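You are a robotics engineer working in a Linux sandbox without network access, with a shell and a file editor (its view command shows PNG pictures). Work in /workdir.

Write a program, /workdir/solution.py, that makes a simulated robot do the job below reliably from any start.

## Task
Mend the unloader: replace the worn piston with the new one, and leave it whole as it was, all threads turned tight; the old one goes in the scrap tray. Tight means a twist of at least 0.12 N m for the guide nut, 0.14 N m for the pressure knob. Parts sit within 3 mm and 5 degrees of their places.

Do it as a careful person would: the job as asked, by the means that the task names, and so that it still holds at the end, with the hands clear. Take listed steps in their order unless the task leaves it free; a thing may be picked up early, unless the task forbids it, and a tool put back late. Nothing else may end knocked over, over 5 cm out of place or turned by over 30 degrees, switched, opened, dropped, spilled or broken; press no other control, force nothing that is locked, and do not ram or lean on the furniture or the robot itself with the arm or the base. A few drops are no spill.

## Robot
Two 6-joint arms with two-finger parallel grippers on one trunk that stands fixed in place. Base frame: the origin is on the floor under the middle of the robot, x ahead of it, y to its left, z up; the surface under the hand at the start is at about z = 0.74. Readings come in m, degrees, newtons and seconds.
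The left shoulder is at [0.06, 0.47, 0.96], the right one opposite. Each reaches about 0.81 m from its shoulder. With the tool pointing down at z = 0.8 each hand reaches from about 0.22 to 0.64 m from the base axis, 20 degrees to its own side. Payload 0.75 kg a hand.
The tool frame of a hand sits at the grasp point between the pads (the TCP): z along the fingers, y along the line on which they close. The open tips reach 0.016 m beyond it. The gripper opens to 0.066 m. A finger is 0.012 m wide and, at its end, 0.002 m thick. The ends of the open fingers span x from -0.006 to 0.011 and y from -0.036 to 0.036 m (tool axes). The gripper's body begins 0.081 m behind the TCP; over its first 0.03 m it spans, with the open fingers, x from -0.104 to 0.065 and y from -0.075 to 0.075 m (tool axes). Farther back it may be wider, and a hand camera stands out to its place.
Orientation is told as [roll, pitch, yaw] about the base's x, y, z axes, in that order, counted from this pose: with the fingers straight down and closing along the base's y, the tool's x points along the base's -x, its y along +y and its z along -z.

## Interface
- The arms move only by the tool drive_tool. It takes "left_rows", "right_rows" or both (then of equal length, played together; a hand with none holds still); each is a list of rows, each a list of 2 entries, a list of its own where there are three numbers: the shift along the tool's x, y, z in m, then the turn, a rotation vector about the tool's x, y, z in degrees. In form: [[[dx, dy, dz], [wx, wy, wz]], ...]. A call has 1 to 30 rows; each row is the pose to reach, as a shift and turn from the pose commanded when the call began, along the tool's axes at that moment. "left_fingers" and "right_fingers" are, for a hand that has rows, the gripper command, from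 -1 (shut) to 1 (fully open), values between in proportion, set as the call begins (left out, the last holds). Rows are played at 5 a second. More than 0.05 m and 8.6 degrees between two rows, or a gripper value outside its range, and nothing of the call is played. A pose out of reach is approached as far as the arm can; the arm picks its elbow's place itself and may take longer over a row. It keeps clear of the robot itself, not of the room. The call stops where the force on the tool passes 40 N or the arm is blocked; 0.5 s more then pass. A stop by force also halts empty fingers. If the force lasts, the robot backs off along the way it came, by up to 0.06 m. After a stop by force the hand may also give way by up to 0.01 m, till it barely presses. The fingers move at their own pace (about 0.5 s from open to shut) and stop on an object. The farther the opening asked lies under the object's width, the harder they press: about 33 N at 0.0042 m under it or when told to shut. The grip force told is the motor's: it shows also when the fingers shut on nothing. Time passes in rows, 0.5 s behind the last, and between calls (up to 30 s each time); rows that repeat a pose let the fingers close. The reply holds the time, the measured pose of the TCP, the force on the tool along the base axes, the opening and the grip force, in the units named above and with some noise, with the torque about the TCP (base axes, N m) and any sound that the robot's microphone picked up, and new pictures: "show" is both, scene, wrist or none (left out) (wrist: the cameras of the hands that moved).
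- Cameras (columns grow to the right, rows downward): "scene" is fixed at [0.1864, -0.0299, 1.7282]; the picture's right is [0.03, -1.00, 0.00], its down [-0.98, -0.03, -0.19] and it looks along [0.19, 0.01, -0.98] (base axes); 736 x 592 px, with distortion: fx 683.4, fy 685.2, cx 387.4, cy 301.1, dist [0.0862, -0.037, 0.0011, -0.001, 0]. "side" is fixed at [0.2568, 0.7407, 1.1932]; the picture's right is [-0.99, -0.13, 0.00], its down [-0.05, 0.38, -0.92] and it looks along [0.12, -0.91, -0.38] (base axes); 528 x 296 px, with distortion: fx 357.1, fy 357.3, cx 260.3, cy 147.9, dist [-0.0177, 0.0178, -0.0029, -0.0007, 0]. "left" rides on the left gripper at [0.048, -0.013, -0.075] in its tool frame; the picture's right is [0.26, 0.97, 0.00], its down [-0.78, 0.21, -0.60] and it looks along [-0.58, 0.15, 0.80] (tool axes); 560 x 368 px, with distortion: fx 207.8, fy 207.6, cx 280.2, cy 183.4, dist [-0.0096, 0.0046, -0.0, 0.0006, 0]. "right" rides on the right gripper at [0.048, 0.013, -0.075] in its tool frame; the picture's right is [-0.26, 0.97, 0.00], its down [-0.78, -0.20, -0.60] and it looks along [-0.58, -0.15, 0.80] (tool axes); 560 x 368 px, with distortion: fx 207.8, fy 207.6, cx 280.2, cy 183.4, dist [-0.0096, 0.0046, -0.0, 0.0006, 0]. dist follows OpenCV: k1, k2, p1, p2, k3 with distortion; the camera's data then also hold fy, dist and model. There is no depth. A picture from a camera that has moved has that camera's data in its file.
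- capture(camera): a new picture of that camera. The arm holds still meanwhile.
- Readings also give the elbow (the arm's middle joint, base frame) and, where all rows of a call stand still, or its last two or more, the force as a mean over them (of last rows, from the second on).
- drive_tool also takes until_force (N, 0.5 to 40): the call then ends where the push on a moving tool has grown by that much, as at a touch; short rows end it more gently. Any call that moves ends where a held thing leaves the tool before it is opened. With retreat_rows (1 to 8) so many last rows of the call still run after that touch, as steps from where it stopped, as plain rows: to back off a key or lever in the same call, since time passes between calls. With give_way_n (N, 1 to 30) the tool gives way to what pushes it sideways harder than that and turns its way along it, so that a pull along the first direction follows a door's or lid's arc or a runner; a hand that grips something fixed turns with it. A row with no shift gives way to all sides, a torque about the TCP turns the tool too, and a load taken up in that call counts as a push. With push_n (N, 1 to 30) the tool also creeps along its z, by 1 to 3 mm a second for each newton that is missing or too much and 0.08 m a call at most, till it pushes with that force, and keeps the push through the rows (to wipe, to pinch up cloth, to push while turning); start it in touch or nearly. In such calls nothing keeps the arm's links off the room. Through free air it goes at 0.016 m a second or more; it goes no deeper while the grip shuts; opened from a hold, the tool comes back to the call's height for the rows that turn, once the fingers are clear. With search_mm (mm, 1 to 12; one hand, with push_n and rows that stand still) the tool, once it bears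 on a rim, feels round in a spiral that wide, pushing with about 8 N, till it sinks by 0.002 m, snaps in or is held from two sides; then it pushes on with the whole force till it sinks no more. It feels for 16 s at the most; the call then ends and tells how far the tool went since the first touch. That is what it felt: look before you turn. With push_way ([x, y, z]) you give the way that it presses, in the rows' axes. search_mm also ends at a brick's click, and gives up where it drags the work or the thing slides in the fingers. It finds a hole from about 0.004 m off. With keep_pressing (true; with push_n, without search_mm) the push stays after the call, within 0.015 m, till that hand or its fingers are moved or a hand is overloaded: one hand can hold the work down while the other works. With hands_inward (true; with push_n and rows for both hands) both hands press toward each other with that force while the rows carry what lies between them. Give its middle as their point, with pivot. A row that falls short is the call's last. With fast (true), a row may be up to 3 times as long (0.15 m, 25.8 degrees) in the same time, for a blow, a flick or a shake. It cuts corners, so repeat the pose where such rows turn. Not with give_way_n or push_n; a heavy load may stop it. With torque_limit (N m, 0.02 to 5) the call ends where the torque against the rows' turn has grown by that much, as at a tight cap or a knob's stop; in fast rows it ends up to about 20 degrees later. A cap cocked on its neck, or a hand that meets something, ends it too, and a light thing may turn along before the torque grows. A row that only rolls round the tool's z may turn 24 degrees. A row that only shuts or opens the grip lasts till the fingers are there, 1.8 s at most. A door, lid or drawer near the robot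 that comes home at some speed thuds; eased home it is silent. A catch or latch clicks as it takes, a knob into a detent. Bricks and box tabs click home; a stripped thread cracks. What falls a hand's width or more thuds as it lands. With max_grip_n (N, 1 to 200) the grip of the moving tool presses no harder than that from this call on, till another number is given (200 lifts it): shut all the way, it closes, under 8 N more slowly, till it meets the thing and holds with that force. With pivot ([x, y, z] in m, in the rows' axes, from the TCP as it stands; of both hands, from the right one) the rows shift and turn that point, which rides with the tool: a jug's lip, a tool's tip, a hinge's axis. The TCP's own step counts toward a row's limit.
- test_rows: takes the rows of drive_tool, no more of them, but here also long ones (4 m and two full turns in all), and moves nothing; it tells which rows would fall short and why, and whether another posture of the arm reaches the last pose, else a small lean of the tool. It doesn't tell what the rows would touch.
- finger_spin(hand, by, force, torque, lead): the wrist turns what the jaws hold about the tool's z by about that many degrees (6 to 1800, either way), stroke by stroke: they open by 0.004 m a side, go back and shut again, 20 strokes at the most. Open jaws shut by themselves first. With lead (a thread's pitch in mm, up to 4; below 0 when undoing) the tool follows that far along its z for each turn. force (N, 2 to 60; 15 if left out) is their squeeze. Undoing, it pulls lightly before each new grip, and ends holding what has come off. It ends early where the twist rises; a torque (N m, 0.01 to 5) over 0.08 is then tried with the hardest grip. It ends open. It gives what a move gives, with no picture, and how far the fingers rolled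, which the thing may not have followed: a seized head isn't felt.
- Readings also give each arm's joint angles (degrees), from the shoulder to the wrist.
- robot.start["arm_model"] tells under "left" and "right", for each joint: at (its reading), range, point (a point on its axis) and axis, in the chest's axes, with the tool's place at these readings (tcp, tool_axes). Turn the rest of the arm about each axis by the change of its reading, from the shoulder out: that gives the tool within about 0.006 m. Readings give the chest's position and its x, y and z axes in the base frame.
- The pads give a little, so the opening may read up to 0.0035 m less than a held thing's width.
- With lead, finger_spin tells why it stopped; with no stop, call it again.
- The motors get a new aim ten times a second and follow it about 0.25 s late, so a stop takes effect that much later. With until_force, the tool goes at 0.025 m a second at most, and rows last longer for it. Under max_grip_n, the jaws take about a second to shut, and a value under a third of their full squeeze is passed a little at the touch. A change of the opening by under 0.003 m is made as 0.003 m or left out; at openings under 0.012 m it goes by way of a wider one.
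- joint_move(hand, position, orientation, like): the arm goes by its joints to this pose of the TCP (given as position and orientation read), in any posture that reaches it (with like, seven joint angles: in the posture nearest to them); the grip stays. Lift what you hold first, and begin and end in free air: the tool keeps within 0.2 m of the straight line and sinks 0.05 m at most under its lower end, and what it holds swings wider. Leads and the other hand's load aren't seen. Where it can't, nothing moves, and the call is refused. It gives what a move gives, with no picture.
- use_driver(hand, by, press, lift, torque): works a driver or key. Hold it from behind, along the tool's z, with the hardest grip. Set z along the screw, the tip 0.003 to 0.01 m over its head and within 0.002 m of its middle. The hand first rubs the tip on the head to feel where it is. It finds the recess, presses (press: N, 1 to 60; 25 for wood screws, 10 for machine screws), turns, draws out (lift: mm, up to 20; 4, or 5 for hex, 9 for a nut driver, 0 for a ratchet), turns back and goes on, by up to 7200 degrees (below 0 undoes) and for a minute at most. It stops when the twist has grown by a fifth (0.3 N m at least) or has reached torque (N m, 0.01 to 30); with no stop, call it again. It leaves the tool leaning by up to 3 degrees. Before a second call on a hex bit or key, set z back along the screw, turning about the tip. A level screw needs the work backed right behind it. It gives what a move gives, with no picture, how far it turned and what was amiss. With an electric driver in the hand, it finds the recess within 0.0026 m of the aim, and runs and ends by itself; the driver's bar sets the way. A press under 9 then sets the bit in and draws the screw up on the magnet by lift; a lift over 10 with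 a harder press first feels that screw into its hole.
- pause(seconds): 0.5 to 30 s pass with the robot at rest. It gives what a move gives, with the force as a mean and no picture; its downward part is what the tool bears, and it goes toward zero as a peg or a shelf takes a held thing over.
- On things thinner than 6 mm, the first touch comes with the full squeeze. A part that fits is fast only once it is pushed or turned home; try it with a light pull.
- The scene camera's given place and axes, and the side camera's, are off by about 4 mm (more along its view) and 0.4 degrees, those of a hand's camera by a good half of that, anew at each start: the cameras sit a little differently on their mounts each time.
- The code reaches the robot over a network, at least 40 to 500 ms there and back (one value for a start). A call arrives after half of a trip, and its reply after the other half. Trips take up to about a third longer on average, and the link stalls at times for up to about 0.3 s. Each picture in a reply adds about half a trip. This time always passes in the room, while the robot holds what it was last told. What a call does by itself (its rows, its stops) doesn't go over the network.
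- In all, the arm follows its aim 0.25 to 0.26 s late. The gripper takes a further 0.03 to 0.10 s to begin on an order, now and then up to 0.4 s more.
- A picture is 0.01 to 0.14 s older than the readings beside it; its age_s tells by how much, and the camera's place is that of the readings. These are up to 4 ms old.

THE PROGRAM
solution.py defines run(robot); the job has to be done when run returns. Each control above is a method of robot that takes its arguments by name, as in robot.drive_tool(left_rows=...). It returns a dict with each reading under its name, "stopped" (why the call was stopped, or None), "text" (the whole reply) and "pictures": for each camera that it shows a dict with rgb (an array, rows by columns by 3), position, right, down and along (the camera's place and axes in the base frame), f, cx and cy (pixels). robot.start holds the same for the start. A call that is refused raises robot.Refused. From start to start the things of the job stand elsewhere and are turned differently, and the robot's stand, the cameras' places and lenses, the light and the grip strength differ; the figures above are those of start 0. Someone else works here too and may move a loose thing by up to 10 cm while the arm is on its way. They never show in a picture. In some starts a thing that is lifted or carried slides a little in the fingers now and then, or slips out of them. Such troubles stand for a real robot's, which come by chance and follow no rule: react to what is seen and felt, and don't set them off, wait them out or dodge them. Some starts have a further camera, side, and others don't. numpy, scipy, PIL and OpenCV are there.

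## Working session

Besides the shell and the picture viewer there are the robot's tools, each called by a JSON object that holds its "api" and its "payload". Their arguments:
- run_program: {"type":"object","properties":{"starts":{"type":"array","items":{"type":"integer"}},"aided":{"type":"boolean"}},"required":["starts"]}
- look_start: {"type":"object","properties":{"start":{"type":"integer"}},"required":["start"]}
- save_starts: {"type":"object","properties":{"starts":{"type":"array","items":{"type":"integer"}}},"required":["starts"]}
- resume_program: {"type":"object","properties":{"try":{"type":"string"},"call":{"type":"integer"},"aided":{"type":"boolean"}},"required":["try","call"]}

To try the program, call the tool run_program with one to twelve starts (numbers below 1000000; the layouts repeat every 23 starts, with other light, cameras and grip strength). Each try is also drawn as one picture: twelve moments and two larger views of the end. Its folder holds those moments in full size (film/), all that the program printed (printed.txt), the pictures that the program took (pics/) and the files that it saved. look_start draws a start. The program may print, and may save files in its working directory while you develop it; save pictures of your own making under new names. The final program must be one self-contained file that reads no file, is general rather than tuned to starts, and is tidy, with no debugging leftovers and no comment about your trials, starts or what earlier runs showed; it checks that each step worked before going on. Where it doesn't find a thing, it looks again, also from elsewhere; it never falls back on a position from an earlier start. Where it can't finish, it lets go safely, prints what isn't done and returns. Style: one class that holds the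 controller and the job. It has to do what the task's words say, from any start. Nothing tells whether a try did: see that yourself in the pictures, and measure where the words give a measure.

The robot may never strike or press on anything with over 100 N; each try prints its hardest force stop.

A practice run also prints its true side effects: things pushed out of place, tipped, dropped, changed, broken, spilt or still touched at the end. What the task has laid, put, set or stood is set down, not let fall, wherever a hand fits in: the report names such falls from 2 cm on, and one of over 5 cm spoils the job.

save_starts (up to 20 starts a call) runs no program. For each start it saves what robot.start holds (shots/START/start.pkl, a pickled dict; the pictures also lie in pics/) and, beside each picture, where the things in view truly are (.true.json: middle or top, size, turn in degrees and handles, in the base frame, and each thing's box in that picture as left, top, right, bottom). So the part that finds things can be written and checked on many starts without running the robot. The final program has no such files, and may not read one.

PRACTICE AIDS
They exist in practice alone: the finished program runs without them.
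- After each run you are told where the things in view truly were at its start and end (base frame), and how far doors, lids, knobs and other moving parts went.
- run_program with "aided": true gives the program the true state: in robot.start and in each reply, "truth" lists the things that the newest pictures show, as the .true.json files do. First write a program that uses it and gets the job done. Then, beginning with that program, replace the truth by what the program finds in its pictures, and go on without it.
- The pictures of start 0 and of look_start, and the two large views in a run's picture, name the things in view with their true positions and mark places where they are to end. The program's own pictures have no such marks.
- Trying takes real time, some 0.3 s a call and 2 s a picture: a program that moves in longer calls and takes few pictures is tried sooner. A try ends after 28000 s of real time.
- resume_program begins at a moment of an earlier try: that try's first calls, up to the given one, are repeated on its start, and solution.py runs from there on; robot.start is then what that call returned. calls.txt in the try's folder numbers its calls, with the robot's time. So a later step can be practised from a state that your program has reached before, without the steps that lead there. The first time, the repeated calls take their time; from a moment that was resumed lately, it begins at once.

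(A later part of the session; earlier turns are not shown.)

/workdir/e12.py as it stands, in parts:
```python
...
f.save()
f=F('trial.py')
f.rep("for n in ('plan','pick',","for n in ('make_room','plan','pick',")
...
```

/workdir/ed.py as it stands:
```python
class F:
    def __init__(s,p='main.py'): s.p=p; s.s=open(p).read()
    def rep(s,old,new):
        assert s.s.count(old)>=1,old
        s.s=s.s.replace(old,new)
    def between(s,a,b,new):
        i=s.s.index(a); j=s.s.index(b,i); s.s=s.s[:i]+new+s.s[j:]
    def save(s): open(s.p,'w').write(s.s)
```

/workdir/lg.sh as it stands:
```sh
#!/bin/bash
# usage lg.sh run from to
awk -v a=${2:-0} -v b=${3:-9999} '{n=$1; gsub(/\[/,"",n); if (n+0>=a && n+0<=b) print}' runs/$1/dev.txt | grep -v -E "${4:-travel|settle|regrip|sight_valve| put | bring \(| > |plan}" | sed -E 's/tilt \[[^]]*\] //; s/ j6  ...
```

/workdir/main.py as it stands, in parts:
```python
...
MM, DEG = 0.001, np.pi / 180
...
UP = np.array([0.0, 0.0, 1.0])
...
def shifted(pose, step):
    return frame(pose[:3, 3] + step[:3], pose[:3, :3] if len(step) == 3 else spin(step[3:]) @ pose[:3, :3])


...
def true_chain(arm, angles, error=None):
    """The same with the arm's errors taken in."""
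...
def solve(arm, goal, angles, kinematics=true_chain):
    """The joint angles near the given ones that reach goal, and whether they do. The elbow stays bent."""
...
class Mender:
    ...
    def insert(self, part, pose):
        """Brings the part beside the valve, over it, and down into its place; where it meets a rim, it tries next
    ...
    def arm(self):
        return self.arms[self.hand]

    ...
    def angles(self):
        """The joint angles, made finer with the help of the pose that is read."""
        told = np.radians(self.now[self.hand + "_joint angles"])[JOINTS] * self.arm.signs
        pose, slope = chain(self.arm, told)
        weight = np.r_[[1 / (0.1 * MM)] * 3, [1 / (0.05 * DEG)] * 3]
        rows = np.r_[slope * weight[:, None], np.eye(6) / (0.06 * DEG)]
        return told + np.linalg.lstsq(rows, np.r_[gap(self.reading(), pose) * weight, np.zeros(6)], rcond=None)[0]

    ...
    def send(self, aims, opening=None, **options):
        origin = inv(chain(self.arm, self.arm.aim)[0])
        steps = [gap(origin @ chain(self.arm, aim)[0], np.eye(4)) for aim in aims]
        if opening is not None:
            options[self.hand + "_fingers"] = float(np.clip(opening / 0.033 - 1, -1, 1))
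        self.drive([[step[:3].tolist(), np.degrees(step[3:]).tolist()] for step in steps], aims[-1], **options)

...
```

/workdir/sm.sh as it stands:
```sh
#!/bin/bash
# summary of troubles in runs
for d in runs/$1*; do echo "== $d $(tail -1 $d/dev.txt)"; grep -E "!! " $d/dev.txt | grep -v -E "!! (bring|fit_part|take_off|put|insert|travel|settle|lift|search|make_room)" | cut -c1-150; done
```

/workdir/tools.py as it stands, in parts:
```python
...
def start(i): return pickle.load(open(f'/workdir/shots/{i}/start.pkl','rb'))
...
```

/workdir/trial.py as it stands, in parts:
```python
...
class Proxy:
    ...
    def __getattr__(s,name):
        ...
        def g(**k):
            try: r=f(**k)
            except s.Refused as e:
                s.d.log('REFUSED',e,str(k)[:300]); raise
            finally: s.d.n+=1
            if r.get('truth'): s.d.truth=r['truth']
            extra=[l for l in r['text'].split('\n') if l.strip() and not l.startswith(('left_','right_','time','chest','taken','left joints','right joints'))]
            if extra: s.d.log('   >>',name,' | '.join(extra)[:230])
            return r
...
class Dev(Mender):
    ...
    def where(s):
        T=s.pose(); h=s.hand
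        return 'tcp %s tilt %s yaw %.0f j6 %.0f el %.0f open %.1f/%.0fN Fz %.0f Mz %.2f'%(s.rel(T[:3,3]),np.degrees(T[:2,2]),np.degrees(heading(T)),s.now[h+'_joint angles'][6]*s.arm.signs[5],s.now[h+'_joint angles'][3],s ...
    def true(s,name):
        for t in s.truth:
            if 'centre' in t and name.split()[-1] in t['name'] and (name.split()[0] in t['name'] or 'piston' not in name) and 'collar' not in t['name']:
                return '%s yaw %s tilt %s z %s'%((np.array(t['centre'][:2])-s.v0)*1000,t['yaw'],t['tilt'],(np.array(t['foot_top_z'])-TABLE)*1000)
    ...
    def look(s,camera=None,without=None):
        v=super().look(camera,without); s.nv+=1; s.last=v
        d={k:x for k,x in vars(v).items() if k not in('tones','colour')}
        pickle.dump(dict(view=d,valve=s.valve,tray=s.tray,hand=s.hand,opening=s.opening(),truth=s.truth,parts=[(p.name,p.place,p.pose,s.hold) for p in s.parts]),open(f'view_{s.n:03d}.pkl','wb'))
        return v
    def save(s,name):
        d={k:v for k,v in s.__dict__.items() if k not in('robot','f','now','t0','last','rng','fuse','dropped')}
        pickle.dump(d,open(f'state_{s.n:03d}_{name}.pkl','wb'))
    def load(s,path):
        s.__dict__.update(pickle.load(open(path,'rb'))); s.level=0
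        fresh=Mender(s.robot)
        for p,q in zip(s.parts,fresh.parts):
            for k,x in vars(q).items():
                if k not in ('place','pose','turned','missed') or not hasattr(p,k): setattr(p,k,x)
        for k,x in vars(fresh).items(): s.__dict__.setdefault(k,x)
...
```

```bash
cd /workdir; ./sm.sh 036; X="travel|settle|regrip|sight_valve| bring \(| > |lift|!! (bring|fit_part|take_off|put|insert)| put |plan"; ./lg.sh 036_start117 100 440 "$X" 180; grep -E "tighten|screw_on" runs/036_start{129,131,126}/dev.txt | cut -c1-170
```

```text
== runs/036_start115 [305 554s] end real 632
== runs/036_start116 [322 563s] end real 639
[175 315s]   !! pick LookupError('the guide nut slipped out of the fingers') tcp [-121.8   83.1   51.4] tilt [ 0.1 -0.2] yaw -45 j6 1 el 117 open 0.0/
== runs/036_start117 [439 747s] end real 825
[129 249s]   !! pick LookupError('the guide nut is still on its thread') tcp [-1.8  1.4 88.8] tilt [-0.4  0.2] yaw -67 j6 16 el 38 open 43.2/0N Fz 1 M
== runs/036_start118 [343 691s] end real 764
[269 533s]   !! locate LookupError('the pressure knob is not where it was') tcp [-125.7    2.2   96.3] tilt [5.2 8.6] yaw 60 j6 -0 el 83 open 55.1/0N 
== runs/036_start119 [346 688s] end real 744
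== runs/036_start120 [336 583s] end real 679
== runs/036_start121 [314 574s] end real 678
== runs/036_start122 [327 584s] end real 681
== runs/036_start125 [314 609s] end real 679
== runs/036_start126 [321 548s] end real 636
== runs/036_start129 [317 613s] end real 686
[155 312s]   !! locate LookupError('the guide nut is not where it was') tcp [-111.9  -88.7   45.4] tilt [ 0.1 -0. ] yaw -61 j6 0 el 61 open 43.0/0N Fz
== runs/036_start131 [309 542s] end real 630
[214 380s]   !! locate LookupError('the spring is not where it was') tcp [-115.1    1.8   60.6] tilt [ 0.2 -0. ] yaw -52 j6 2 el 101 open 35.3/0N Fz -
[123 239s] unscrew (29) tcp [ 1.9 -1.3 94.2] yaw -6 open 40.3/0N Fz 1
[129 249s] !! pick LookupError('the guide nut is still on its thread') tcp [-1.8 1.4 88.8] yaw -67 open 43.2/0N Fz 1
[131 255s] survey tray [-87.8 140.9] true [-88. 140.] ya pres[-126. -21.] yaw 106.0 tilt 0 z [ 0. 66.]; spri[ 46. 108.] yaw -59.0 tilt 0 z [ 0. 32.]; new [ -29. -218.] yaw 72.0 til
[138 268s] >> drive_tool stopped in row 5 (left hand): the held thing left the tool; the commanded pose is now the measured one
[147 281s] >> drive_tool stops so far: 1, the hardest at 40 N | stopped in row 1 (left hand): the force on the tool passed its limit at 40 N (the readings are from after the stop);
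[148 283s] >> drive_tool stops so far: 1, the hardest at 40 N
[149 284s] >> drive_tool stops so far: 1, the hardest at 40 N
[150 286s] >> drive_tool stops so far: 1, the hardest at 40 N
[151 287s] >> drive_tool stops so far: 1, the hardest at 40 N
[152 288s] >> drive_tool stops so far: 1, the hardest at 40 N
[153 290s] >> drive_tool stops so far: 1, the hardest at 40 N
[154 291s] >> drive_tool stops so far: 1, the hardest at 40 N
[155 292s] >> drive_tool stops so far: 1, the hardest at 40 N
[156 294s] >> drive_tool stops so far: 1, the hardest at 40 N
[157 297s] >> drive_tool stops so far: 1, the hardest at 40 N
[158 298s] >> drive_tool stops so far: 1, the hardest at 40 N
[158 300s] unscrew (27) tcp [-1.2 -0.9 84.1] yaw -5 open 40.6/0N Fz 0
[159 300s] >> drive_tool stops so far: 1, the hardest at 40 N
[160 303s] >> drive_tool stops so far: 1, the hardest at 40 N
[161 305s] >> drive_tool stops so far: 1, the hardest at 40 N
[162 306s] >> drive_tool stops so far: 1, the hardest at 40 N
[163 307s] >> drive_tool stops so far: 1, the hardest at 40 N
[164 309s] >> drive_tool stops so far: 1, the hardest at 40 N
[165 310s] >> drive_tool stops so far: 1, the hardest at 40 N
[166 312s] >> drive_tool stops so far: 1, the hardest at 40 N
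[167 313s] >> drive_tool stops so far: 1, the hardest at 40 N
[168 314s] >> drive_tool stops so far: 1, the hardest at 40 N
[169 317s] check_hold (1) = fit n53 0.73 x[ 0.1 0.1 -0.7 -0. -0.1 0. ] est [ -2.2 0.9 105.6] yaw -66 tilt 0.6 true [-1. 1.] yaw -35.0 tilt 1 z [106. 124.]
[170 317s] >> drive_tool stops so far: 1, the hardest at 40 N
[171 319s] check_hold (1) = fit n54 0.70 x[ 0.2 0. -0.3 0. 0. 0. ] est [ -0.8 -0.8 109.6] yaw -66 tilt 0.1 true [0. 0.] yaw -35.0 tilt 0 z [110. 127.]
[171 319s] pick (13) tcp [ -0.8 -0.7 132.8] yaw -66 open 23.0/33N Fz 0
[172 319s] >> drive_tool stops so far: 1, the hardest at 40 N
[173 320s] >> drive_tool stops so far: 1, the hardest at 40 N
[174 324s] >> drive_tool stops so far: 1, the hardest at 40 N
[175 325s] check_hold (1) = fit n68 0.80 x[ 0.4 0.2 -0.5 -0. -0. 0. ] est [-173. -96.2 47. ] yaw -69 tilt 0.2 true [-172. -98.] yaw -38.0 tilt 0 z [49. 66.]
[176 325s] >> drive_tool stops so far: 1, the hardest at 40 N
[177 328s] >> drive_tool stops so far: 1, the hardest at 40 N
[177 329s] sink (1) = -0.0013 tcp [-173.8 -95.8 22.4] yaw -69 open 23.0/33N Fz 2
[178 329s] >> drive_tool stops so far: 1, the hardest at 40 N
[178 330s] take_off (47) tcp [-173.8 -95.8 22.4] yaw -70 open 42.2/0N Fz 0
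[179 330s] >> drive_tool stops so far: 1, the hardest at 40 N
[180 333s] >> drive_tool stops so far: 1, the hardest at 40 N
[181 336s] >> drive_tool stops so far: 1, the hardest at 40 N
[182 338s] >> drive_tool stops so far: 1, the hardest at 40 N
[183 339s] >> drive_tool stops so far: 1, the hardest at 40 N
[184 340s] >> drive_tool stops so far: 1, the hardest at 40 N
[185 342s] >> drive_tool stops so far: 1, the hardest at 40 N
[186 343s] >> drive_tool stops so far: 1, the hardest at 40 N
[187 345s] >> drive_tool stops so far: 1, the hardest at 40 N
[188 346s] >> drive_tool stops so far: 1, the hardest at 40 N
[189 348s] check_hold (1) = fit n31 0.48 x[-0.2 -0.3 -0.6 0. 2.5 0. ] est [-12.1 12.3 63.4] yaw -49 tilt 20.8 true [-1. 2.] yaw -88.0 tilt 1 z [ 68. 132.]
[190 348s] >> drive_tool stops so far: 1, the hardest at 40 N
[191 350s] check_hold (1) = fit n25 0.40 x[-0.1 0.5 0.1 -0. -0.1 -0. ] est [-12. 12.4 72.4] yaw -49 tilt 20.9 true [-1. 2.] yaw -88.0 tilt 1 z [ 77. 141.]
[192 350s] >> drive_tool stops so far: 1, the hardest at 40 N
[193 353s] check_hold (1) = fit n36 0.51 x[-0.1 0.1 -0. -0. -1.1 0. ] est [-12.1 12.7 95.6] yaw -49 tilt 19.7 true [-1. 1.] yaw -88.0 tilt 0 z [112. 176.]
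[193 353s] pick (15) tcp [ -1.3 0.6 159. ] yaw -49 open 8.6/33N Fz -2
[194 353s] >> drive_tool stops so far: 1, the hardest at 40 N
[195 356s] >> drive_tool stops so far: 1, the hardest at 40 N
[196 358s] check_hold (1) = fit n9 0.13 x[ 0. 0.1 0.7 -0. 0. 0. ] est [-88.2 141.6 48.8] yaw -46 tilt 0.5 true [-89. 141.] yaw -86.0 tilt 19 z [ 64. 133.]
[197 358s] check_tray (1) tcp [-92.1 145.6 114. ] yaw -46 open 8.6/33N Fz -1
[198 358s] >> drive_tool stops so far: 1, the hardest at 40 N
[199 360s] >> drive_tool stops so far: 1, the hardest at 40 N
[200 362s] >> drive_tool stops so far: 1, the hardest at 40 N
[201 364s] >> drive_tool stops so far: 1, the hardest at 40 N
[202 365s] >> drive_tool stops so far: 1, the hardest at 40 N
[202 367s] sink (4) = 0.0012 tcp [-90.3 144.6 70.4] yaw -45 open 8.6/33N Fz -1
[203 367s] >> drive_tool stops so far: 1, the hardest at 40 N
[204 368s] >> drive_tool stops so far: 1, the hardest at 40 N
[205 370s] >> drive_tool stops so far: 1, the hardest at 40 N
[206 374s] >> drive_tool stops so far: 1, the hardest at 40 N
[207 378s] locate (1) est [ -30.8 -218. -0. ] yaw -0 tilt 0.0 true [ -29. -218.] yaw 72.0 tilt 0 z [ 0. 64.]
[208 378s] >> drive_tool stops so far: 1, the hardest at 40 N
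[209 381s] >> drive_tool stops so far: 1, the hardest at 40 N
[210 382s] >> drive_tool stops so far: 1, the hardest at 40 N
[211 383s] check_hold (1) = fit n46 0.79 x[-0. -0.4 0. 0. 0. -0. ] est [ -30.6 -218.4 0. ] yaw 40 tilt 0.1 true [ -28. -219.] yaw 72.0 tilt 1 z [ 0. 64.]
[212 383s] >> drive_tool stops so far: 1, the hardest at 40 N
[213 386s] check_hold (1) = fit n56 0.93 x[ 0.2 -0.5 -0.4 0.4 -0.3 0. ] est [ -30.7 -219.1 28.5] yaw 40 tilt 0.6 true [ -28. -220.] yaw 72.0 tilt 1 z [29. 93.]
[213 386s] pick (6) tcp [ -31.4 -218.7 75.7] yaw 40 open 9.0/32N Fz -2
[214 386s] >> drive_tool stops so far: 1, the hardest at 40 N
[215 388s] >> drive_tool stops so far: 1, the hardest at 40 N
[216 390s] >> drive_tool stops so far: 1, the hardest at 40 N
[217 392s] check_hold (1) = fit n57 0.90 x[-0.2 0.2 0.6 0.1 0.2 0. ] est [-99.9 -94.5 45.7] yaw 56 tilt 0.3 true [-99. -96.] yaw 88.0 tilt 1 z [ 46. 110.]
[218 392s] >> drive_tool stops so far: 1, the hardest at 40 N
[219 394s] >> drive_tool stops so far: 1, the hardest at 40 N
[219 396s] sink (1) = -0.0002 tcp [-101.9 -91.6 46.4] yaw 57 open 9.0/33N Fz -0
[220 396s] >> drive_tool stops so far: 1, the hardest at 40 N
[221 397s] >> drive_tool stops so far: 1, the hardest at 40 N
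[222 399s] >> drive_tool stops so far: 1, the hardest at 40 N
[223 404s] >> drive_tool stops so far: 1, the hardest at 40 N
[224 410s] locate (1) est [-101.6 -91.8 -0. ] yaw 0 tilt 0.0 true [-100. -93.] yaw 88.0 tilt 0 z [ 0. 64.]
[225 410s] >> drive_tool stops so far: 1, the hardest at 40 N
[226 413s] >> drive_tool stops so far: 1, the hardest at 40 N
[227 414s] >> drive_tool stops so far: 1, the hardest at 40 N
[228 416s] >> drive_tool stops so far: 1, the hardest at 40 N
[229 417s] >> drive_tool stops so far: 1, the hardest at 40 N
[230 418s] check_hold (1) = fit n33 0.48 x[ 0.4 -0.3 0. 0. -0. -0. ] est [-102.2 -92.5 0. ] yaw -63 tilt 0.0 true [-100. -93.] yaw 89.0 tilt 1 z [ 0. 64.]
[231 418s] >> drive_tool stops so far: 1, the hardest at 40 N
[232 421s] check_hold (1) = fit n41 0.65 x[ 0.8 0.1 -1.5 -0.1 -0.4 -0. ] est [-102.1 -92.7 28. ] yaw -63 tilt 0.2 true [-100. -93.] yaw 89.0 tilt 1 z [30. 94.]
[232 421s] pick (8) tcp [-102.8 -90.8 74.2] yaw -63 open 9.0/33N Fz -1
[233 421s] >> drive_tool stops so far: 1, the hardest at 40 N
[234 423s] >> drive_tool stops so far: 1, the hardest at 40 N
[235 426s] check_hold (1) = fit n39 0.63 x[ 0.4 0. -0.3 -0.1 -0.3 -0. ] est [-26.9 -26.3 74.3] yaw -49 tilt 0.4 true [-26. -25.] yaw 102.0 tilt 1 z [ 76. 140.]
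[236 426s] >> drive_tool stops so far: 1, the hardest at 40 N
[237 428s] check_hold (1) = fit n39 0.63 x[-0. 0.1 0.3 -0. -0.1 -0. ] est [-2.8 0.2 77.7] yaw -49 tilt 0.4 true [-2. 1.] yaw 102.0 tilt 1 z [ 79. 143.]
[238 428s] >> drive_tool stops so far: 1, the hardest at 40 N
[239 430s] >> drive_tool stops so far: 1, the hardest at 40 N
[240 431s] >> drive_tool stops so far: 1, the hardest at 40 N
[241 432s] >> drive_tool stops so far: 1, the hardest at 40 N
[242 434s] >> drive_tool stops so far: 1, the hardest at 40 N
[243 435s] >> drive_tool stops so far: 1, the hardest at 40 N
[244 437s] >> drive_tool stops so far: 1, the hardest at 40 N
[245 438s] >> drive_tool stops so far: 1, the hardest at 40 N
[246 440s] >> drive_tool stops so far: 1, the hardest at 40 N
[246 442s] sink (3) = -0.0015 tcp [-1.4 0.6 84.6] yaw -49 open 9.0/34N Fz 0
[246 442s] insert (14) = True tcp [-1.4 0.6 84.6] yaw -49 open 9.0/34N Fz 0
[247 442s] >> drive_tool stops so far: 1, the hardest at 40 N
[248 443s] >> drive_tool stops so far: 1, the hardest at 40 N
[249 444s] >> drive_tool stops so far: 1, the hardest at 40 N
[249 445s] fit_part (46) tcp [-1.3 0.6 84.8] yaw -49 open 25.0/0N Fz 0
[250 445s] >> drive_tool stops so far: 1, the hardest at 40 N
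[251 447s] >> drive_tool stops so far: 1, the hardest at 40 N
[252 450s] >> drive_tool stops so far: 1, the hardest at 40 N
[253 452s] locate (1) est [-173.3 -95.3 -0. ] yaw -11 tilt 0.0 true [-171. -98.] yaw -38.0 tilt 0 z [ 0. 17.]
[254 452s] >> drive_tool stops so far: 1, the hardest at 40 N
[255 455s] >> drive_tool stops so far: 1, the hardest at 40 N
[256 456s] >> drive_tool stops so far: 1, the hardest at 40 N
[257 458s] >> drive_tool stops so far: 1, the hardest at 40 N
[258 459s] >> drive_tool stops so far: 1, the hardest at 40 N
[259 460s] >> drive_tool stops so far: 1, the hardest at 40 N
[260 462s] >> drive_tool stops so far: 1, the hardest at 40 N
[261 463s] >> drive_tool stops so far: 1, the hardest at 40 N
[262 464s] check_hold (1) = fit n80 0.93 x[ 0.1 -0. -0.1 0. -0. 0. ] est [-173.9 -95.6 -0.1] yaw -70 tilt 0.1 true [-172. -98.] yaw -38.0 tilt 0 z [ 0. 17.]
[263 464s] >> drive_tool stops so far: 1, the hardest at 40 N
[264 467s] check_hold (1) = fit n69 0.80 x[ 0.5 0.2 -0.6 -0. -0.1 -0. ] est [-173.6 -95.5 29. ] yaw -70 tilt 0.2 true [-172. -97.] yaw -38.0 tilt 0 z [29. 47.]
[264 467s] pick (11) tcp [-174.1 -94.6 53.1] yaw -70 open 23.0/32N Fz -0
[265 467s] >> drive_tool stops so far: 1, the hardest at 40 N
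[266 470s] >> drive_tool stops so far: 1, the hardest at 40 N
[267 472s] check_hold (1) = fit n40 0.53 x[-0. 0. 0.1 -0. -0. 0. ] est [-38.2 -21.1 113.6] yaw -49 tilt 0.5 true [-37. -21.] yaw -17.0 tilt 1 z [114. 132.]
[268 472s] >> drive_tool stops so far: 1, the hardest at 40 N
[269 474s] check_hold (1) = fit n45 0.56 x[ 0.3 0.1 -0.1 -0. 0.1 0. ] est [ 1.8 1.1 117.3] yaw -49 tilt 0.2 true [2. 2.] yaw -17.0 tilt 0 z [118. 135.]
[270 474s] >> drive_tool stops so far: 1, the hardest at 40 N
[271 476s] >> drive_tool stops so far: 1, the hardest at 40 N
[272 478s] >> drive_tool stops so far: 1, the hardest at 40 N
[273 479s] >> drive_tool stops so far: 1, the hardest at 40 N
[274 480s] >> drive_tool stops so far: 1, the hardest at 40 N
[275 482s] >> drive_tool stops so far: 1, the hardest at 40 N
[276 483s] >> drive_tool stops so far: 1, the hardest at 40 N
[277 485s] >> drive_tool stops so far: 1, the hardest at 40 N
[278 487s] >> drive_tool stops so far: 1, the hardest at 40 N
[279 488s] >> drive_tool stops so far: 1, the hardest at 40 N
[280 490s] >> drive_tool stops so far: 1, the hardest at 40 N
[280 492s] sink (5) = -0.0008 tcp [-1.7 0.2 88.3] yaw -49 open 23.0/32N Fz 3
[280 492s] insert (16) = True tcp [-1.7 0.2 88.3] yaw -49 open 23.0/32N Fz 3
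[281 492s] >> drive_tool stops so far: 1, the hardest at 40 N
[282 494s] >> drive_tool stops so far: 1, the hardest at 40 N
[283 495s] >> drive_tool stops so far: 1, the hardest at 40 N
[284 497s] >> drive_tool stops so far: 1, the hardest at 40 N
[285 498s] >> drive_tool stops so far: 1, the hardest at 40 N
[286 499s] >> drive_tool stops so far: 1, the hardest at 40 N
[287 501s] >> drive_tool stops so far: 1, the hardest at 40 N
[288 502s] >> drive_tool stops so far: 1, the hardest at 40 N
[289 504s] >> drive_tool stops so far: 1, the hardest at 40 N
[290 505s] >> drive_tool stops so far: 1, the hardest at 40 N
[291 506s] >> drive_tool stops so far: 1, the hardest at 40 N
[292 508s] >> drive_tool stops so far: 1, the hardest at 40 N
[293 512s] >> drive_tool stops so far: 1, the hardest at 40 N
[294 514s] >> drive_tool stops so far: 1, the hardest at 40 N
[295 517s] >> drive_tool stops so far: 1, the hardest at 40 N
[296 519s] >> drive_tool stops so far: 1, the hardest at 40 N
[297 520s] >> drive_tool stops so far: 1, the hardest at 40 N
[298 522s] >> drive_tool stops so far: 1, the hardest at 40 N
[299 523s] >> drive_tool stops so far: 1, the hardest at 40 N
[300 524s] >> drive_tool stops so far: 1, the hardest at 40 N
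[301 526s] >> drive_tool stops so far: 1, the hardest at 40 N
[302 529s] >> drive_tool stops so far: 1, the hardest at 40 N
[303 531s] >> drive_tool stops so far: 1, the hardest at 40 N
[304 534s] >> drive_tool stops so far: 1, the hardest at 40 N
[305 535s] >> drive_tool stops so far: 1, the hardest at 40 N
[306 536s] >> drive_tool stops so far: 1, the hardest at 40 N
[307 538s] >> drive_tool stops so far: 1, the hardest at 40 N
[308 539s] >> drive_tool stops so far: 1, the hardest at 40 N
[309 543s] >> drive_tool stops so far: 1, the hardest at 40 N
[310 544s] >> drive_tool stops so far: 1, the hardest at 40 N
[311 548s] >> drive_tool stops so far: 1, the hardest at 40 N
[312 549s] >> drive_tool stops so far: 1, the hardest at 40 N | stopped in row 9 (left hand): the torque grew by the amount asked; the commanded pose is now the measured one
[313 553s] >> drive_tool stops so far: 1, the hardest at 40 N
[314 554s] >> drive_tool stops so far: 1, the hardest at 40 N
[315 555s] >> drive_tool stops so far: 1, the hardest at 40 N
[316 556s] >> drive_tool stops so far: 1, the hardest at 40 N
[317 556s] >> drive_tool stops so far: 1, the hardest at 40 N
[318 557s] >> drive_tool stops so far: 1, the hardest at 40 N
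[319 558s] >> drive_tool stops so far: 1, the hardest at 40 N
[320 559s] >> drive_tool stops so far: 1, the hardest at 40 N
[321 559s] >> drive_tool stops so far: 1, the hardest at 40 N
[321 560s] tighten (9) = True tcp [-0.6 0.7 88.5] yaw -111 open 23.0/32N Fz 3
[322 560s] >> drive_tool stops so far: 1, the hardest at 40 N
[323 562s] >> drive_tool stops so far: 1, the hardest at 40 N
[323 563s] screw_on (40) = True tcp [-0.3 0.8 90. ] yaw -54 open 40.0/0N Fz -1
[323 563s] fit_part (74) tcp [-0.3 0.8 90. ] yaw -54 open 40.0/0N Fz -1
[324 563s] >> drive_tool stops so far: 1, the hardest at 40 N
[325 565s] >> drive_tool stops so far: 1, the hardest at 40 N
[326 568s] >> drive_tool stops so far: 1, the hardest at 40 N
[327 569s] >> drive_tool stops so far: 1, the hardest at 40 N
[328 571s] locate (1) est [ 46.5 106.8 -0. ] yaw 0 tilt 0.0 true [ 46. 108.] yaw -59.0 tilt 0 z [ 0. 32.]
[329 571s] >> drive_tool stops so far: 1, the hardest at 40 N
[330 574s] >> drive_tool stops so far: 1, the hardest at 40 N
[331 575s] check_hold (1) = fit n28 0.58 x[-0.9 -0.2 0.1 0. 0. -0. ] est [ 45.7 107.2 0.1] yaw -38 tilt 0.0 true [ 46. 108.] yaw -59.0 tilt 0 z [ 0. 32.]
[332 575s] >> drive_tool stops so far: 1, the hardest at 40 N
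[333 577s] check_hold (1) = fit n39 0.81 x[ 0.8 0.3 -2.5 0. -0.3 0. ] est [ 46.1 105.2 24.8] yaw -38 tilt 0.1 true [ 46. 106.] yaw -59.0 tilt 0 z [27. 59.]
[333 577s] pick (5) tcp [ 46.8 104.5 49.8] yaw -38 open 20.2/13N Fz -1
[334 577s] >> drive_tool stops so far: 1, the hardest at 40 N
[335 580s] >> drive_tool stops so far: 1, the hardest at 40 N
[336 582s] check_hold (1) = fit n33 0.80 x[ 0.4 0. -0.2 0. -0. -0. ] est [ 14.3 32.6 116.1] yaw -49 tilt 0.3 true [14. 33.] yaw -71.0 tilt 0 z [119. 151.]
[337 582s] >> drive_tool stops so far: 1, the hardest at 40 N
[338 584s] check_hold (1) = fit n33 0.73 x[-0. 0. -0.4 -0. -0. 0. ] est [ -0.6 1. 117.1] yaw -49 tilt 0.2 true [0. 2.] yaw -70.0 tilt 0 z [120. 152.]
[339 584s] >> drive_tool stops so far: 1, the hardest at 40 N
[340 586s] >> drive_tool stops so far: 1, the hardest at 40 N
[341 587s] >> drive_tool stops so far: 1, the hardest at 40 N
[342 588s] >> drive_tool stops so far: 1, the hardest at 40 N
[343 590s] >> drive_tool stops so far: 1, the hardest at 40 N
[344 591s] >> drive_tool stops so far: 1, the hardest at 40 N
[345 592s] >> drive_tool stops so far: 1, the hardest at 40 N
[346 594s] >> drive_tool stops so far: 1, the hardest at 40 N
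[347 596s] >> drive_tool stops so far: 1, the hardest at 40 N
[348 598s] >> drive_tool stops so far: 1, the hardest at 40 N
[348 600s] sink (4) = -0.0010 tcp [ 1.6 -0.5 103.7] yaw -49 open 20.2/13N Fz -2
[348 600s] insert (15) = True tcp [ 1.6 -0.5 103.7] yaw -49 open 20.2/13N Fz -2
[349 600s] >> drive_tool stops so far: 1, the hardest at 40 N
[350 601s] >> drive_tool stops so far: 1, the hardest at 40 N
[351 603s] >> drive_tool stops so far: 1, the hardest at 40 N
[351 604s] fit_part (28) tcp [ 1.8 -0.6 103.7] yaw -49 open 35.2/0N Fz 1
[352 604s] >> drive_tool stops so far: 1, the hardest at 40 N
[353 606s] >> drive_tool stops so far: 1, the hardest at 40 N
[354 608s] locate (1) est [-127.2 -19.3 -0. ] yaw -0 tilt 0.0 true [-126. -21.] yaw 106.0 tilt 0 z [ 0. 66.]
[355 608s] >> drive_tool stops so far: 1, the hardest at 40 N
[356 611s] >> drive_tool stops so far: 1, the hardest at 40 N
[357 613s] >> drive_tool stops so far: 1, the hardest at 40 N
[358 614s] >> drive_tool stops so far: 1, the hardest at 40 N
[359 615s] >> drive_tool stops so far: 1, the hardest at 40 N
[360 617s] >> drive_tool stops so far: 1, the hardest at 40 N
[361 618s] check_hold (1) = fit n96 0.78 x[-0.1 -0.1 -0.5 -0. -0. -0. ] est [-127.1 -19. -0.5] yaw -61 tilt 0.2 true [-125. -21.] yaw 106.0 tilt 0 z [ 0. 66.]
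[362 618s] >> drive_tool stops so far: 1, the hardest at 40 N
[363 620s] check_hold (1) = fit n101 0.82 x[ 0. 0.1 -0.2 0. -0. -0. ] est [-127.1 -17.6 24.9] yaw -61 tilt 0.5 true [-126. -20.] yaw 106.0 tilt 0 z [25. 92.]
[364 620s] >> drive_tool stops so far: 1, the hardest at 40 N
[365 622s] check_hold (1) = fit n106 0.85 x[-0.1 0. 0.1 -0. -0.3 -0. ] est [-126.5 -19. 26.4] yaw -61 tilt 0.3 true [-125. -21.] yaw 106.0 tilt 0 z [27. 93.]
[365 622s] pick (11) tcp [-126.3 -19.8 51.4] yaw -61 open 38.7/33N Fz -0
[366 622s] >> drive_tool stops so far: 1, the hardest at 40 N
[367 625s] >> drive_tool stops so far: 1, the hardest at 40 N
[368 628s] check_hold (1) = fit n95 0.77 x[ 0. -0.1 0.1 -0. 0.1 0. ] est [-48.3 -9.4 123.7] yaw -49 tilt 0.3 true [-47. -10.] yaw 118.0 tilt 0 z [124. 191.]
[369 628s] >> drive_tool stops so far: 1, the hardest at 40 N
[370 630s] check_hold (1) = fit n92 0.75 x[ 0. 0.2 0. 0. 0.1 -0. ] est [ 1.7 1.7 116.7] yaw -49 tilt 0.4 true [3. 2.] yaw 118.0 tilt 0 z [117. 184.]
[371 630s] >> drive_tool stops so far: 1, the hardest at 40 N
[372 632s] >> drive_tool stops so far: 1, the hardest at 40 N
[373 634s] >> drive_tool stops so far: 1, the hardest at 40 N
[374 635s] >> drive_tool stops so far: 1, the hardest at 40 N
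[375 636s] >> drive_tool stops so far: 1, the hardest at 40 N
[376 638s] >> drive_tool stops so far: 1, the hardest at 40 N
[377 639s] >> drive_tool stops so far: 1, the hardest at 40 N
[378 641s] >> drive_tool stops so far: 1, the hardest at 40 N
[379 642s] >> drive_tool stops so far: 1, the hardest at 40 N
[380 644s] >> drive_tool stops so far: 1, the hardest at 40 N
[381 646s] >> drive_tool stops so far: 1, the hardest at 40 N
[382 648s] >> drive_tool stops so far: 1, the hardest at 40 N
[382 650s] sink (6) = -0.0010 tcp [-0.7 -0.8 81.8] yaw -49 open 38.7/33N Fz -5
[382 650s] insert (17) = True tcp [-0.7 -0.8 81.8] yaw -49 open 38.7/33N Fz -5
[383 650s] >> drive_tool stops so far: 1, the hardest at 40 N
[384 651s] >> drive_tool stops so far: 1, the hardest at 40 N
[385 652s] >> drive_tool stops so far: 1, the hardest at 40 N
[386 654s] >> drive_tool stops so far: 1, the hardest at 40 N
[387 655s] >> drive_tool stops so far: 1, the hardest at 40 N
[388 656s] >> drive_tool stops so far: 1, the hardest at 40 N
[389 658s] >> drive_tool stops so far: 1, the hardest at 40 N
[390 659s] >> drive_tool stops so far: 1, the hardest at 40 N
[391 661s] >> drive_tool stops so far: 1, the hardest at 40 N
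[392 662s] >> drive_tool stops so far: 1, the hardest at 40 N
[393 663s] >> drive_tool stops so far: 1, the hardest at 40 N
[394 665s] >> drive_tool stops so far: 1, the hardest at 40 N
[395 666s] >> drive_tool stops so far: 1, the hardest at 40 N
[396 668s] >> drive_tool stops so far: 1, the hardest at 40 N
[397 671s] >> drive_tool stops so far: 1, the hardest at 40 N
[398 672s] >> drive_tool stops so far: 1, the hardest at 40 N
[399 676s] >> drive_tool stops so far: 1, the hardest at 40 N
[400 677s] >> drive_tool stops so far: 1, the hardest at 40 N
[401 678s] >> drive_tool stops so far: 1, the hardest at 40 N
[402 684s] >> drive_tool stops so far: 1, the hardest at 40 N
[403 685s] >> drive_tool stops so far: 1, the hardest at 40 N
[404 688s] >> drive_tool stops so far: 1, the hardest at 40 N
[405 690s] >> drive_tool stops so far: 1, the hardest at 40 N
[406 691s] >> drive_tool stops so far: 1, the hardest at 40 N
[407 692s] >> drive_tool stops so far: 1, the hardest at 40 N
[408 694s] >> drive_tool stops so far: 1, the hardest at 40 N
[409 695s] >> drive_tool stops so far: 1, the hardest at 40 N
[410 696s] >> drive_tool stops so far: 1, the hardest at 40 N
[411 701s] >> drive_tool stops so far: 1, the hardest at 40 N
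[412 702s] >> drive_tool stops so far: 1, the hardest at 40 N
[413 706s] >> drive_tool stops so far: 1, the hardest at 40 N
[414 707s] >> drive_tool stops so far: 1, the hardest at 40 N
[415 711s] >> drive_tool stops so far: 1, the hardest at 40 N
[416 712s] >> drive_tool stops so far: 1, the hardest at 40 N
[417 716s] >> drive_tool stops so far: 1, the hardest at 40 N
[418 717s] >> drive_tool stops so far: 1, the hardest at 40 N
[419 718s] >> drive_tool stops so far: 1, the hardest at 40 N
[420 720s] >> drive_tool stops so far: 1, the hardest at 40 N
[421 721s] >> drive_tool stops so far: 1, the hardest at 40 N
[422 722s] >> drive_tool stops so far: 1, the hardest at 40 N
[423 724s] >> drive_tool stops so far: 1, the hardest at 40 N
[424 725s] >> drive_tool stops so far: 1, the hardest at 40 N | stopped in row 9 (left hand): the torque grew by the amount asked; the commanded pose is now the measured one
[425 729s] >> drive_tool stops so far: 1, the hardest at 40 N
[426 730s] >> drive_tool stops so far: 1, the hardest at 40 N
[427 731s] >> drive_tool stops so far: 1, the hardest at 40 N
[428 732s] >> drive_tool stops so far: 1, the hardest at 40 N
[429 732s] >> drive_tool stops so far: 1, the hardest at 40 N
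[430 733s] >> drive_tool stops so far: 1, the hardest at 40 N
[431 734s] >> drive_tool stops so far: 1, the hardest at 40 N
[432 734s] >> drive_tool stops so far: 1, the hardest at 40 N
[433 735s] >> drive_tool stops so far: 1, the hardest at 40 N
[434 736s] >> drive_tool stops so far: 1, the hardest at 40 N
[434 737s] tighten (10) = True tcp [-1.3 1.2 76.9] yaw -78 open 38.7/32N Fz 0
[435 737s] >> drive_tool stops so far: 1, the hardest at 40 N
[436 738s] >> drive_tool stops so far: 1, the hardest at 40 N
[436 739s] screw_on (51) = True tcp [-1.3 1.3 77.9] yaw -52 open 56.6/0N Fz 1
[436 739s] fit_part (85) tcp [-1.3 1.3 77.9] yaw -52 open 56.6/0N Fz 1
[437 739s] >> drive_tool stops so far: 1, the hardest at 40 N
[438 741s] >> drive_tool stops so far: 1, the hardest at 40 N
[439 747s] survey tray [-88.5 142.2] true [-89. 142.] ya worn[-107. 158.] yaw -142.0 tilt 95 z [-3. 26.]
[439 747s] inspect (3) tcp [-160. 383. 309.7] yaw 0 open 56.6/0N Fz -0
[439 747s] end real 825
runs/036_start129/dev.txt:[216 430s]   tighten (9) = True tcp [ 0.3  1.9 86.2] tilt [-0.4 -0. ] yaw -109 j6 64 el 61 open 23.1/32N Fz 1 Mz 0.42
runs/036_start129/dev.txt:[218 432s]  screw_on (30) = True tcp [ 0.3  2.3 84.9] tilt [-0.2  0.1] yaw -52 j6 7 el 61 open 40.3/0N Fz -0 Mz -0.07
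runs/036_start129/dev.txt:[312 603s]   tighten (12) = True tcp [ 0.   1.  74.6] tilt [0.  0.1] yaw -73 j6 27 el 61 open 38.8/32N Fz -1 Mz 0.47
runs/036_start129/dev.txt:[314 605s]  screw_on (41) = True tcp [ 0.2  0.8 74.9] tilt [0.1 0.1] yaw -46 j6 0 el 61 open 56.7/0N Fz -0 Mz 0.00
runs/036_start131/dev.txt:[208 372s]   tighten (8) = True tcp [-0.4  0.7 85.6] tilt [-0.2 -0. ] yaw -120 j6 81 el 75 open 23.2/32N Fz 0 Mz 0.39
runs/036_start131/dev.txt:[210 374s]  screw_on (30) = True tcp [-0.7  0.9 85.5] tilt [-0.3  0. ] yaw -63 j6 24 el 75 open 40.1/0N Fz -0 Mz -0.03
runs/036_start131/dev.txt:[304 533s]   tighten (9) = True tcp [-1.2 -0.  76.1] tilt [-0.3 -0.1] yaw -2 j6 -37 el 76 open 38.9/32N Fz 2 Mz 0.43
runs/036_start131/dev.txt:[306 535s]  screw_on (36) = True tcp [-1.2 -0.2 76.5] tilt [-0.2 -0.1] yaw -39 j6 -0 el 76 open 56.9/0N Fz -0 Mz 0.00
runs/036_start126/dev.txt:[229 392s]   tighten (9) = True tcp [-0.8  1.1 85.4] tilt [-0.  -0.1] yaw -47 j6 89 el 58 open 23.1/32N Fz 1 Mz 0.47
runs/036_start126/dev.txt:[231 394s]  screw_on (34) = True tcp [-1.1  0.8 84. ] tilt [-0.  -0.1] yaw 9 j6 32 el 58 open 40.1/0N Fz -1 Mz 0.00
runs/036_start126/dev.txt:[316 538s]   tighten (5) = True tcp [-1.  -1.  76.3] tilt [-0.1 -0.4] yaw 71 j6 -29 el 59 open 38.9/32N Fz 3 Mz 0.39
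runs/036_start126/dev.txt:[318 540s]  screw_on (33) = True tcp [ 0.3  0.3 77.6] tilt [ 0.1 -0.1] yaw 42 j6 -0 el 58 open 56.7/0N Fz 1 Mz 0.07
```

```bash
cd /workdir && python - <<'EOF'
from ed import F
f=F('trial.py')
f.rep("'taken','left joints','right joints'))]","'taken','left joints','right joints','stops so far'))]")
f.save()
EOF
sed -i 's/| grep -v -E "${4/| grep -v -E "hardest at [0-9]+ N$" | grep -v -E "${4/' lg.sh; awk '{n=$1; gsub(/\[/,"",n); if (n+0>=94 && n+0<=168) print}' runs/036_start117/dev.txt | grep -v -E "hardest at [0-9]+ N$|travel|survey" | sed -E 's/ +/ /g; s/tilt \[[^]]*\] //' | cut -c1-200 | head -60; echo; awk '{n=$1; gsub(/\[/,"",n); if (n+0>=84 && n+0<=134) print}' runs/035_start112/dev.txt | grep -v -E "travel|survey" | sed -E 's/ +/ /g; s/tilt \[[^]]*\] //' | cut -c1-150 | head -40
```

```text
[94 184s] put (6) tcp [ 47.2 107.1 22.7] yaw -18 j6 -22 el 63 open 34.9/0N Fz -1 Mz 0.01
[94 184s] bring (17) tcp [ 47.2 107.1 22.7] yaw -18 j6 -22 el 63 open 34.9/0N Fz -1 Mz 0.01
[94 184s] take_off (17) tcp [ 47.2 107.1 22.7] yaw -18 j6 -22 el 63 open 34.9/0N Fz -1 Mz 0.01
[94 184s] > take_off guide nut real 203
[105 202s] settle (6) tcp [-0. 0.6 83.3] yaw -180 j6 129 el 39 open 40.0/0N Fz -1 Mz -0.02
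[106 203s] regrip (9) tcp [ 0.2 -0.6 87. ] yaw -180 j6 129 el 38 open 23.4/18N Fz 1 Mz 0.06
[110 212s] settle (1) tcp [-0.4 -0.7 86.1] yaw 174 j6 134 el 38 open 40.3/0N Fz -1 Mz 0.03
[111 214s] regrip (4) tcp [-0.4 -0.7 86.2] yaw 174 j6 134 el 38 open 23.4/18N Fz -0 Mz -0.02
[114 222s] settle (0) tcp [-0.1 -0.8 86.7] yaw 174 j6 135 el 38 open 40.3/0N Fz 0 Mz 0.04
[115 223s] regrip (3) tcp [-0.4 -0.7 86.2] yaw 174 j6 135 el 38 open 23.4/18N Fz -1 Mz -0.01
[119 232s] settle (1) tcp [-0.4 0.4 87.2] yaw 174 j6 135 el 38 open 40.3/0N Fz -2 Mz -0.01
[120 234s] regrip (4) tcp [ 0.5 -0.8 92. ] yaw 174 j6 135 el 37 open 23.4/17N Fz 7 Mz -0.01
[123 239s] unscrew (29) tcp [ 1.9 -1.3 94.2] yaw -6 j6 -45 el 37 open 40.3/0N Fz 1 Mz -0.02
[123 239s] > bring guide nut table real 255
[123 239s] plan (0) = left lean 0>0 yaw -67 table [264. -58. 740.] tcp [ 1.9 -1.3 94.2] yaw -6 j6 -45 el 37 open 40.3/0N Fz 1 Mz -0.02
[125 244s] settle (1) tcp [ 0.2 0.7 88.7] yaw -67 j6 16 el 38 open 43.5/0N Fz 0 Mz -0.01
[129 249s] !! pick LookupError('the guide nut is still on its thread') tcp [-1.8 1.4 88.8] yaw -67 j6 16 el 38 open 43.2/0N Fz 1 Mz 0.00
[129 249s] !! bring LookupError('the guide nut is still on its thread') tcp [-1.8 1.4 88.8] yaw -67 j6 16 el 38 open 43.2/0N Fz 1 Mz 0.00
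[129 249s] !! take_off LookupError('the guide nut is still on its thread') tcp [-1.8 1.4 88.8] yaw -67 j6 16 el 38 open 43.2/0N Fz 1 Mz 0.00
[131 255s] > take_off guide nut real 273
[136 266s] settle (1) tcp [ 0.5 -0.5 88.7] yaw 174 j6 135 el 38 open 40.0/0N Fz 0 Mz -0.01
[137 268s] regrip (4) tcp [ 0. -0.7 89.1] yaw 174 j6 135 el 38 open 23.4/18N Fz 4 Mz -0.03
[138 268s] >> drive_tool stopped in row 5 (left hand): the held thing left the tool; the commanded pose is now the measured one
[146 281s] settle (6) tcp [22.9 15.2 94. ] yaw 152 j6 159 el 38 open 39.0/0N Fz 5 Mz 0.36
[147 281s] >> drive_tool stops so far: 1, the hardest at 40 N | stopped in row 1 (left hand): the force on the tool passed its limit at 40 N (the readings are from after the stop); the commanded pose 
[154 292s] settle (6) tcp [-0.2 0.8 84.3] yaw 150 j6 158 el 38 open 40.3/0N Fz -1 Mz -0.01
[155 294s] regrip (17) tcp [-0.4 -1.1 85.1] yaw 150 j6 159 el 38 open 24.6/19N Fz 1 Mz -0.02
[158 300s] unscrew (27) tcp [-1.2 -0.9 84.1] yaw -5 j6 -46 el 38 open 40.6/0N Fz 0 Mz -0.02
[158 300s] > bring guide nut table real 321
[158 300s] plan (0) = left lean 0>0 yaw -66 table [260. -60. 740.] tcp [-1.2 -0.9 84.1] yaw -5 j6 -46 el 38 open 40.6/0N Fz 0 Mz -0.02
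[165 312s] settle (6) tcp [-0.4 0.1 87.5] yaw -66 j6 15 el 38 open 43.5/0N Fz 1 Mz -0.02

[84 192s] put (6) tcp [-113.9 -40.6 21. ] yaw -54 j6 2 el 67 open 35.0/0N Fz -1 Mz 0.00
[84 192s] bring (14) tcp [-113.9 -40.6 21. ] yaw -54 j6 2 el 67 open 35.0/0N Fz -1 Mz 0.00
[84 192s] take_off (14) tcp [-113.9 -40.6 21. ] yaw -54 j6 2 el 67 open 35.0/0N Fz -1 Mz 0.00
[84 192s] > take_off guide nut real 205
[92 208s] settle (3) tcp [ 0.1 -0.3 86. ] yaw -180 j6 138 el 40 open 40.1/0N Fz -1 Mz 0.00
[93 210s] regrip (6) tcp [ 0.3 0.6 86. ] yaw -179 j6 138 el 41 open 23.3/18N Fz 5 Mz 0.01
[98 222s] settle (2) tcp [-0.1 -0.4 85.8] yaw -175 j6 134 el 40 open 40.3/0N Fz -1 Mz -0.04
[99 223s] regrip (5) tcp [ 0.4 0.4 85.5] yaw -175 j6 134 el 40 open 23.5/18N Fz 0 Mz 0.05
[103 234s] settle (1) tcp [-0.5 -0.7 86.5] yaw -176 j6 135 el 41 open 40.3/0N Fz 1 Mz -0.06
[104 236s] regrip (4) tcp [-0.5 0.4 85. ] yaw -176 j6 135 el 41 open 23.5/18N Fz 0 Mz -0.02
[107 245s] settle (0) tcp [-0.1 -0.7 88.1] yaw -176 j6 135 el 41 open 40.3/0N Fz 1 Mz -0.01
[108 246s] regrip (3) tcp [ 0.5 0.4 87.7] yaw -176 j6 135 el 41 open 23.5/17N Fz 3 Mz -0.04
[111 254s] unscrew (27) tcp [ 0.3 -1.1 90. ] yaw 4 j6 -46 el 41 open 40.3/0N Fz 1 Mz 0.04
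[111 254s] > bring guide nut table real 261
[111 254s] plan (0) = left lean 0>0 yaw -56 table [344. -32. 740.] tcp [ 0.3 -1.1 90. ] yaw 4 j6 -46 el 41 open 40.3/0N Fz 1 Mz 0.04
[114 261s] settle (2) tcp [-0.5 -0.3 88.8] yaw -56 j6 15 el 41 open 43.4/0N Fz 0 Mz -0.04
[118 268s] !! pick LookupError('the guide nut is still on its thread') tcp [-0.5 0.9 87.9] yaw -56 j6 15 el 41 open 42.0/0N Fz -2 Mz -0.01
[118 268s] !! bring LookupError('the guide nut is still on its thread') tcp [-0.5 0.9 87.9] yaw -56 j6 15 el 41 open 42.0/0N Fz -2 Mz -0.01
[118 268s] !! take_off LookupError('the guide nut is still on its thread') tcp [-0.5 0.9 87.9] yaw -56 j6 15 el 41 open 42.0/0N Fz -2 Mz -0.01
[120 273s] > take_off guide nut real 278
[125 286s] settle (0) tcp [ 0.1 -0.5 88.4] yaw -176 j6 135 el 40 open 42.0/0N Fz -0 Mz -0.01
[126 288s] regrip (3) tcp [ 0. 0.2 88.6] yaw -176 j6 135 el 40 open 23.3/19N Fz -0 Mz 0.01
[129 295s] unscrew (9) tcp [ 0.1 -0.8 89.3] yaw 4 j6 -45 el 40 open 40.3/0N Fz 0 Mz 0.01
[129 295s] > bring guide nut table real 296
[129 295s] plan (0) = left lean 0>0 yaw -56 table [462. 286. 740.] tcp [ 0.1 -0.8 89.3] yaw 4 j6 -45 el 40 open 40.3/0N Fz 0 Mz 0.01
[130 299s] settle (0) tcp [-0. 0.4 89.2] yaw -56 j6 15 el 40 open 43.2/0N Fz -0 Mz -0.02
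[134 305s] check_hold (1) = fit n38 0.54 x[-0.3 -0.1 -0.9 0. -0.1 -0. ] est [ -0.2 0.8 110.5] yaw -56 tilt 0.2 true [0. 0.] yaw -28.0 tilt 0 z [113. 1
[134 305s] lift (2) tcp [ -0.2 1. 135.5] yaw -56 j6 16 el 35 open 23.0/34N Fz -1 Mz 0.03
[134 305s] pick (5) tcp [ -0.2 1. 135.5] yaw -56 j6 16 el 35 open 23.0/34N Fz -1 Mz 0.03
```

```bash
cd /workdir && cat > p1.py <<'EOF'
from trial import *
import glob
def probe(robot,run,what):
    s=Dev(robot); s.load(sorted(glob.glob(f'/workdir/runs/{run}/state*take_off_guidenut*'))[0]); s.arm.aim=s.angles()
    def show(t): print(t,s.where(),'F',s.now[s.hand+'_wrist_force'],'J',s.now[s.hand+'_joint angles'],s.now.get('stopped'))
    show('start')
    if what=='lift':
        s.look(); print(s.true('guide nut'))
        for dz in (4,4,4,4):
            s.send([solve(s.arm,shifted(true_chain(s.arm,s.arm.aim)[0],UP*dz*MM),s.arm.aim)[0]]*3); show('up'); s.look(); print(s.true('guide nut'))
    else:
        s.look(); print(s.true('guide nut'))
EOF
cat > solution.py <<'EOF'
import sys
sys.path.insert(0,'/workdir')
import p1
def run(robot): p1.probe(robot,'036_start117','lift' if robot.start['left_opening']<.03 and robot.start['time']<260 else 'show')
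EOF
sed -n 124,148p runs/036_start117/calls.txt | tr '\n' ';'
```

```text
124 242.6 s drive_tool;125 243.9 s drive_tool;126 244.8 s drive_tool;127 246.2 s drive_tool;128 247.6 s drive_tool;129 249.3 s drive_tool;130 254.9 s drive_tool;131 255.0 s capture;132 260.8 s drive_tool;133 262.2 s drive_tool;134 262.9 s drive_tool;135 264.8 s drive_tool;136 266.1 s drive_tool;137 267.5 s drive_tool;138 269.2 s drive_tool;139 271.0 s drive_tool;140 272.8 s drive_tool;141 274.1 s drive_tool;142 275.4 s drive_tool;143 276.8 s drive_tool;144 278.1 s drive_tool;145 279.5 s drive_tool;146 280.9 s drive_tool;147 282.7 s drive_tool;148 284.2 s drive_tool;
```

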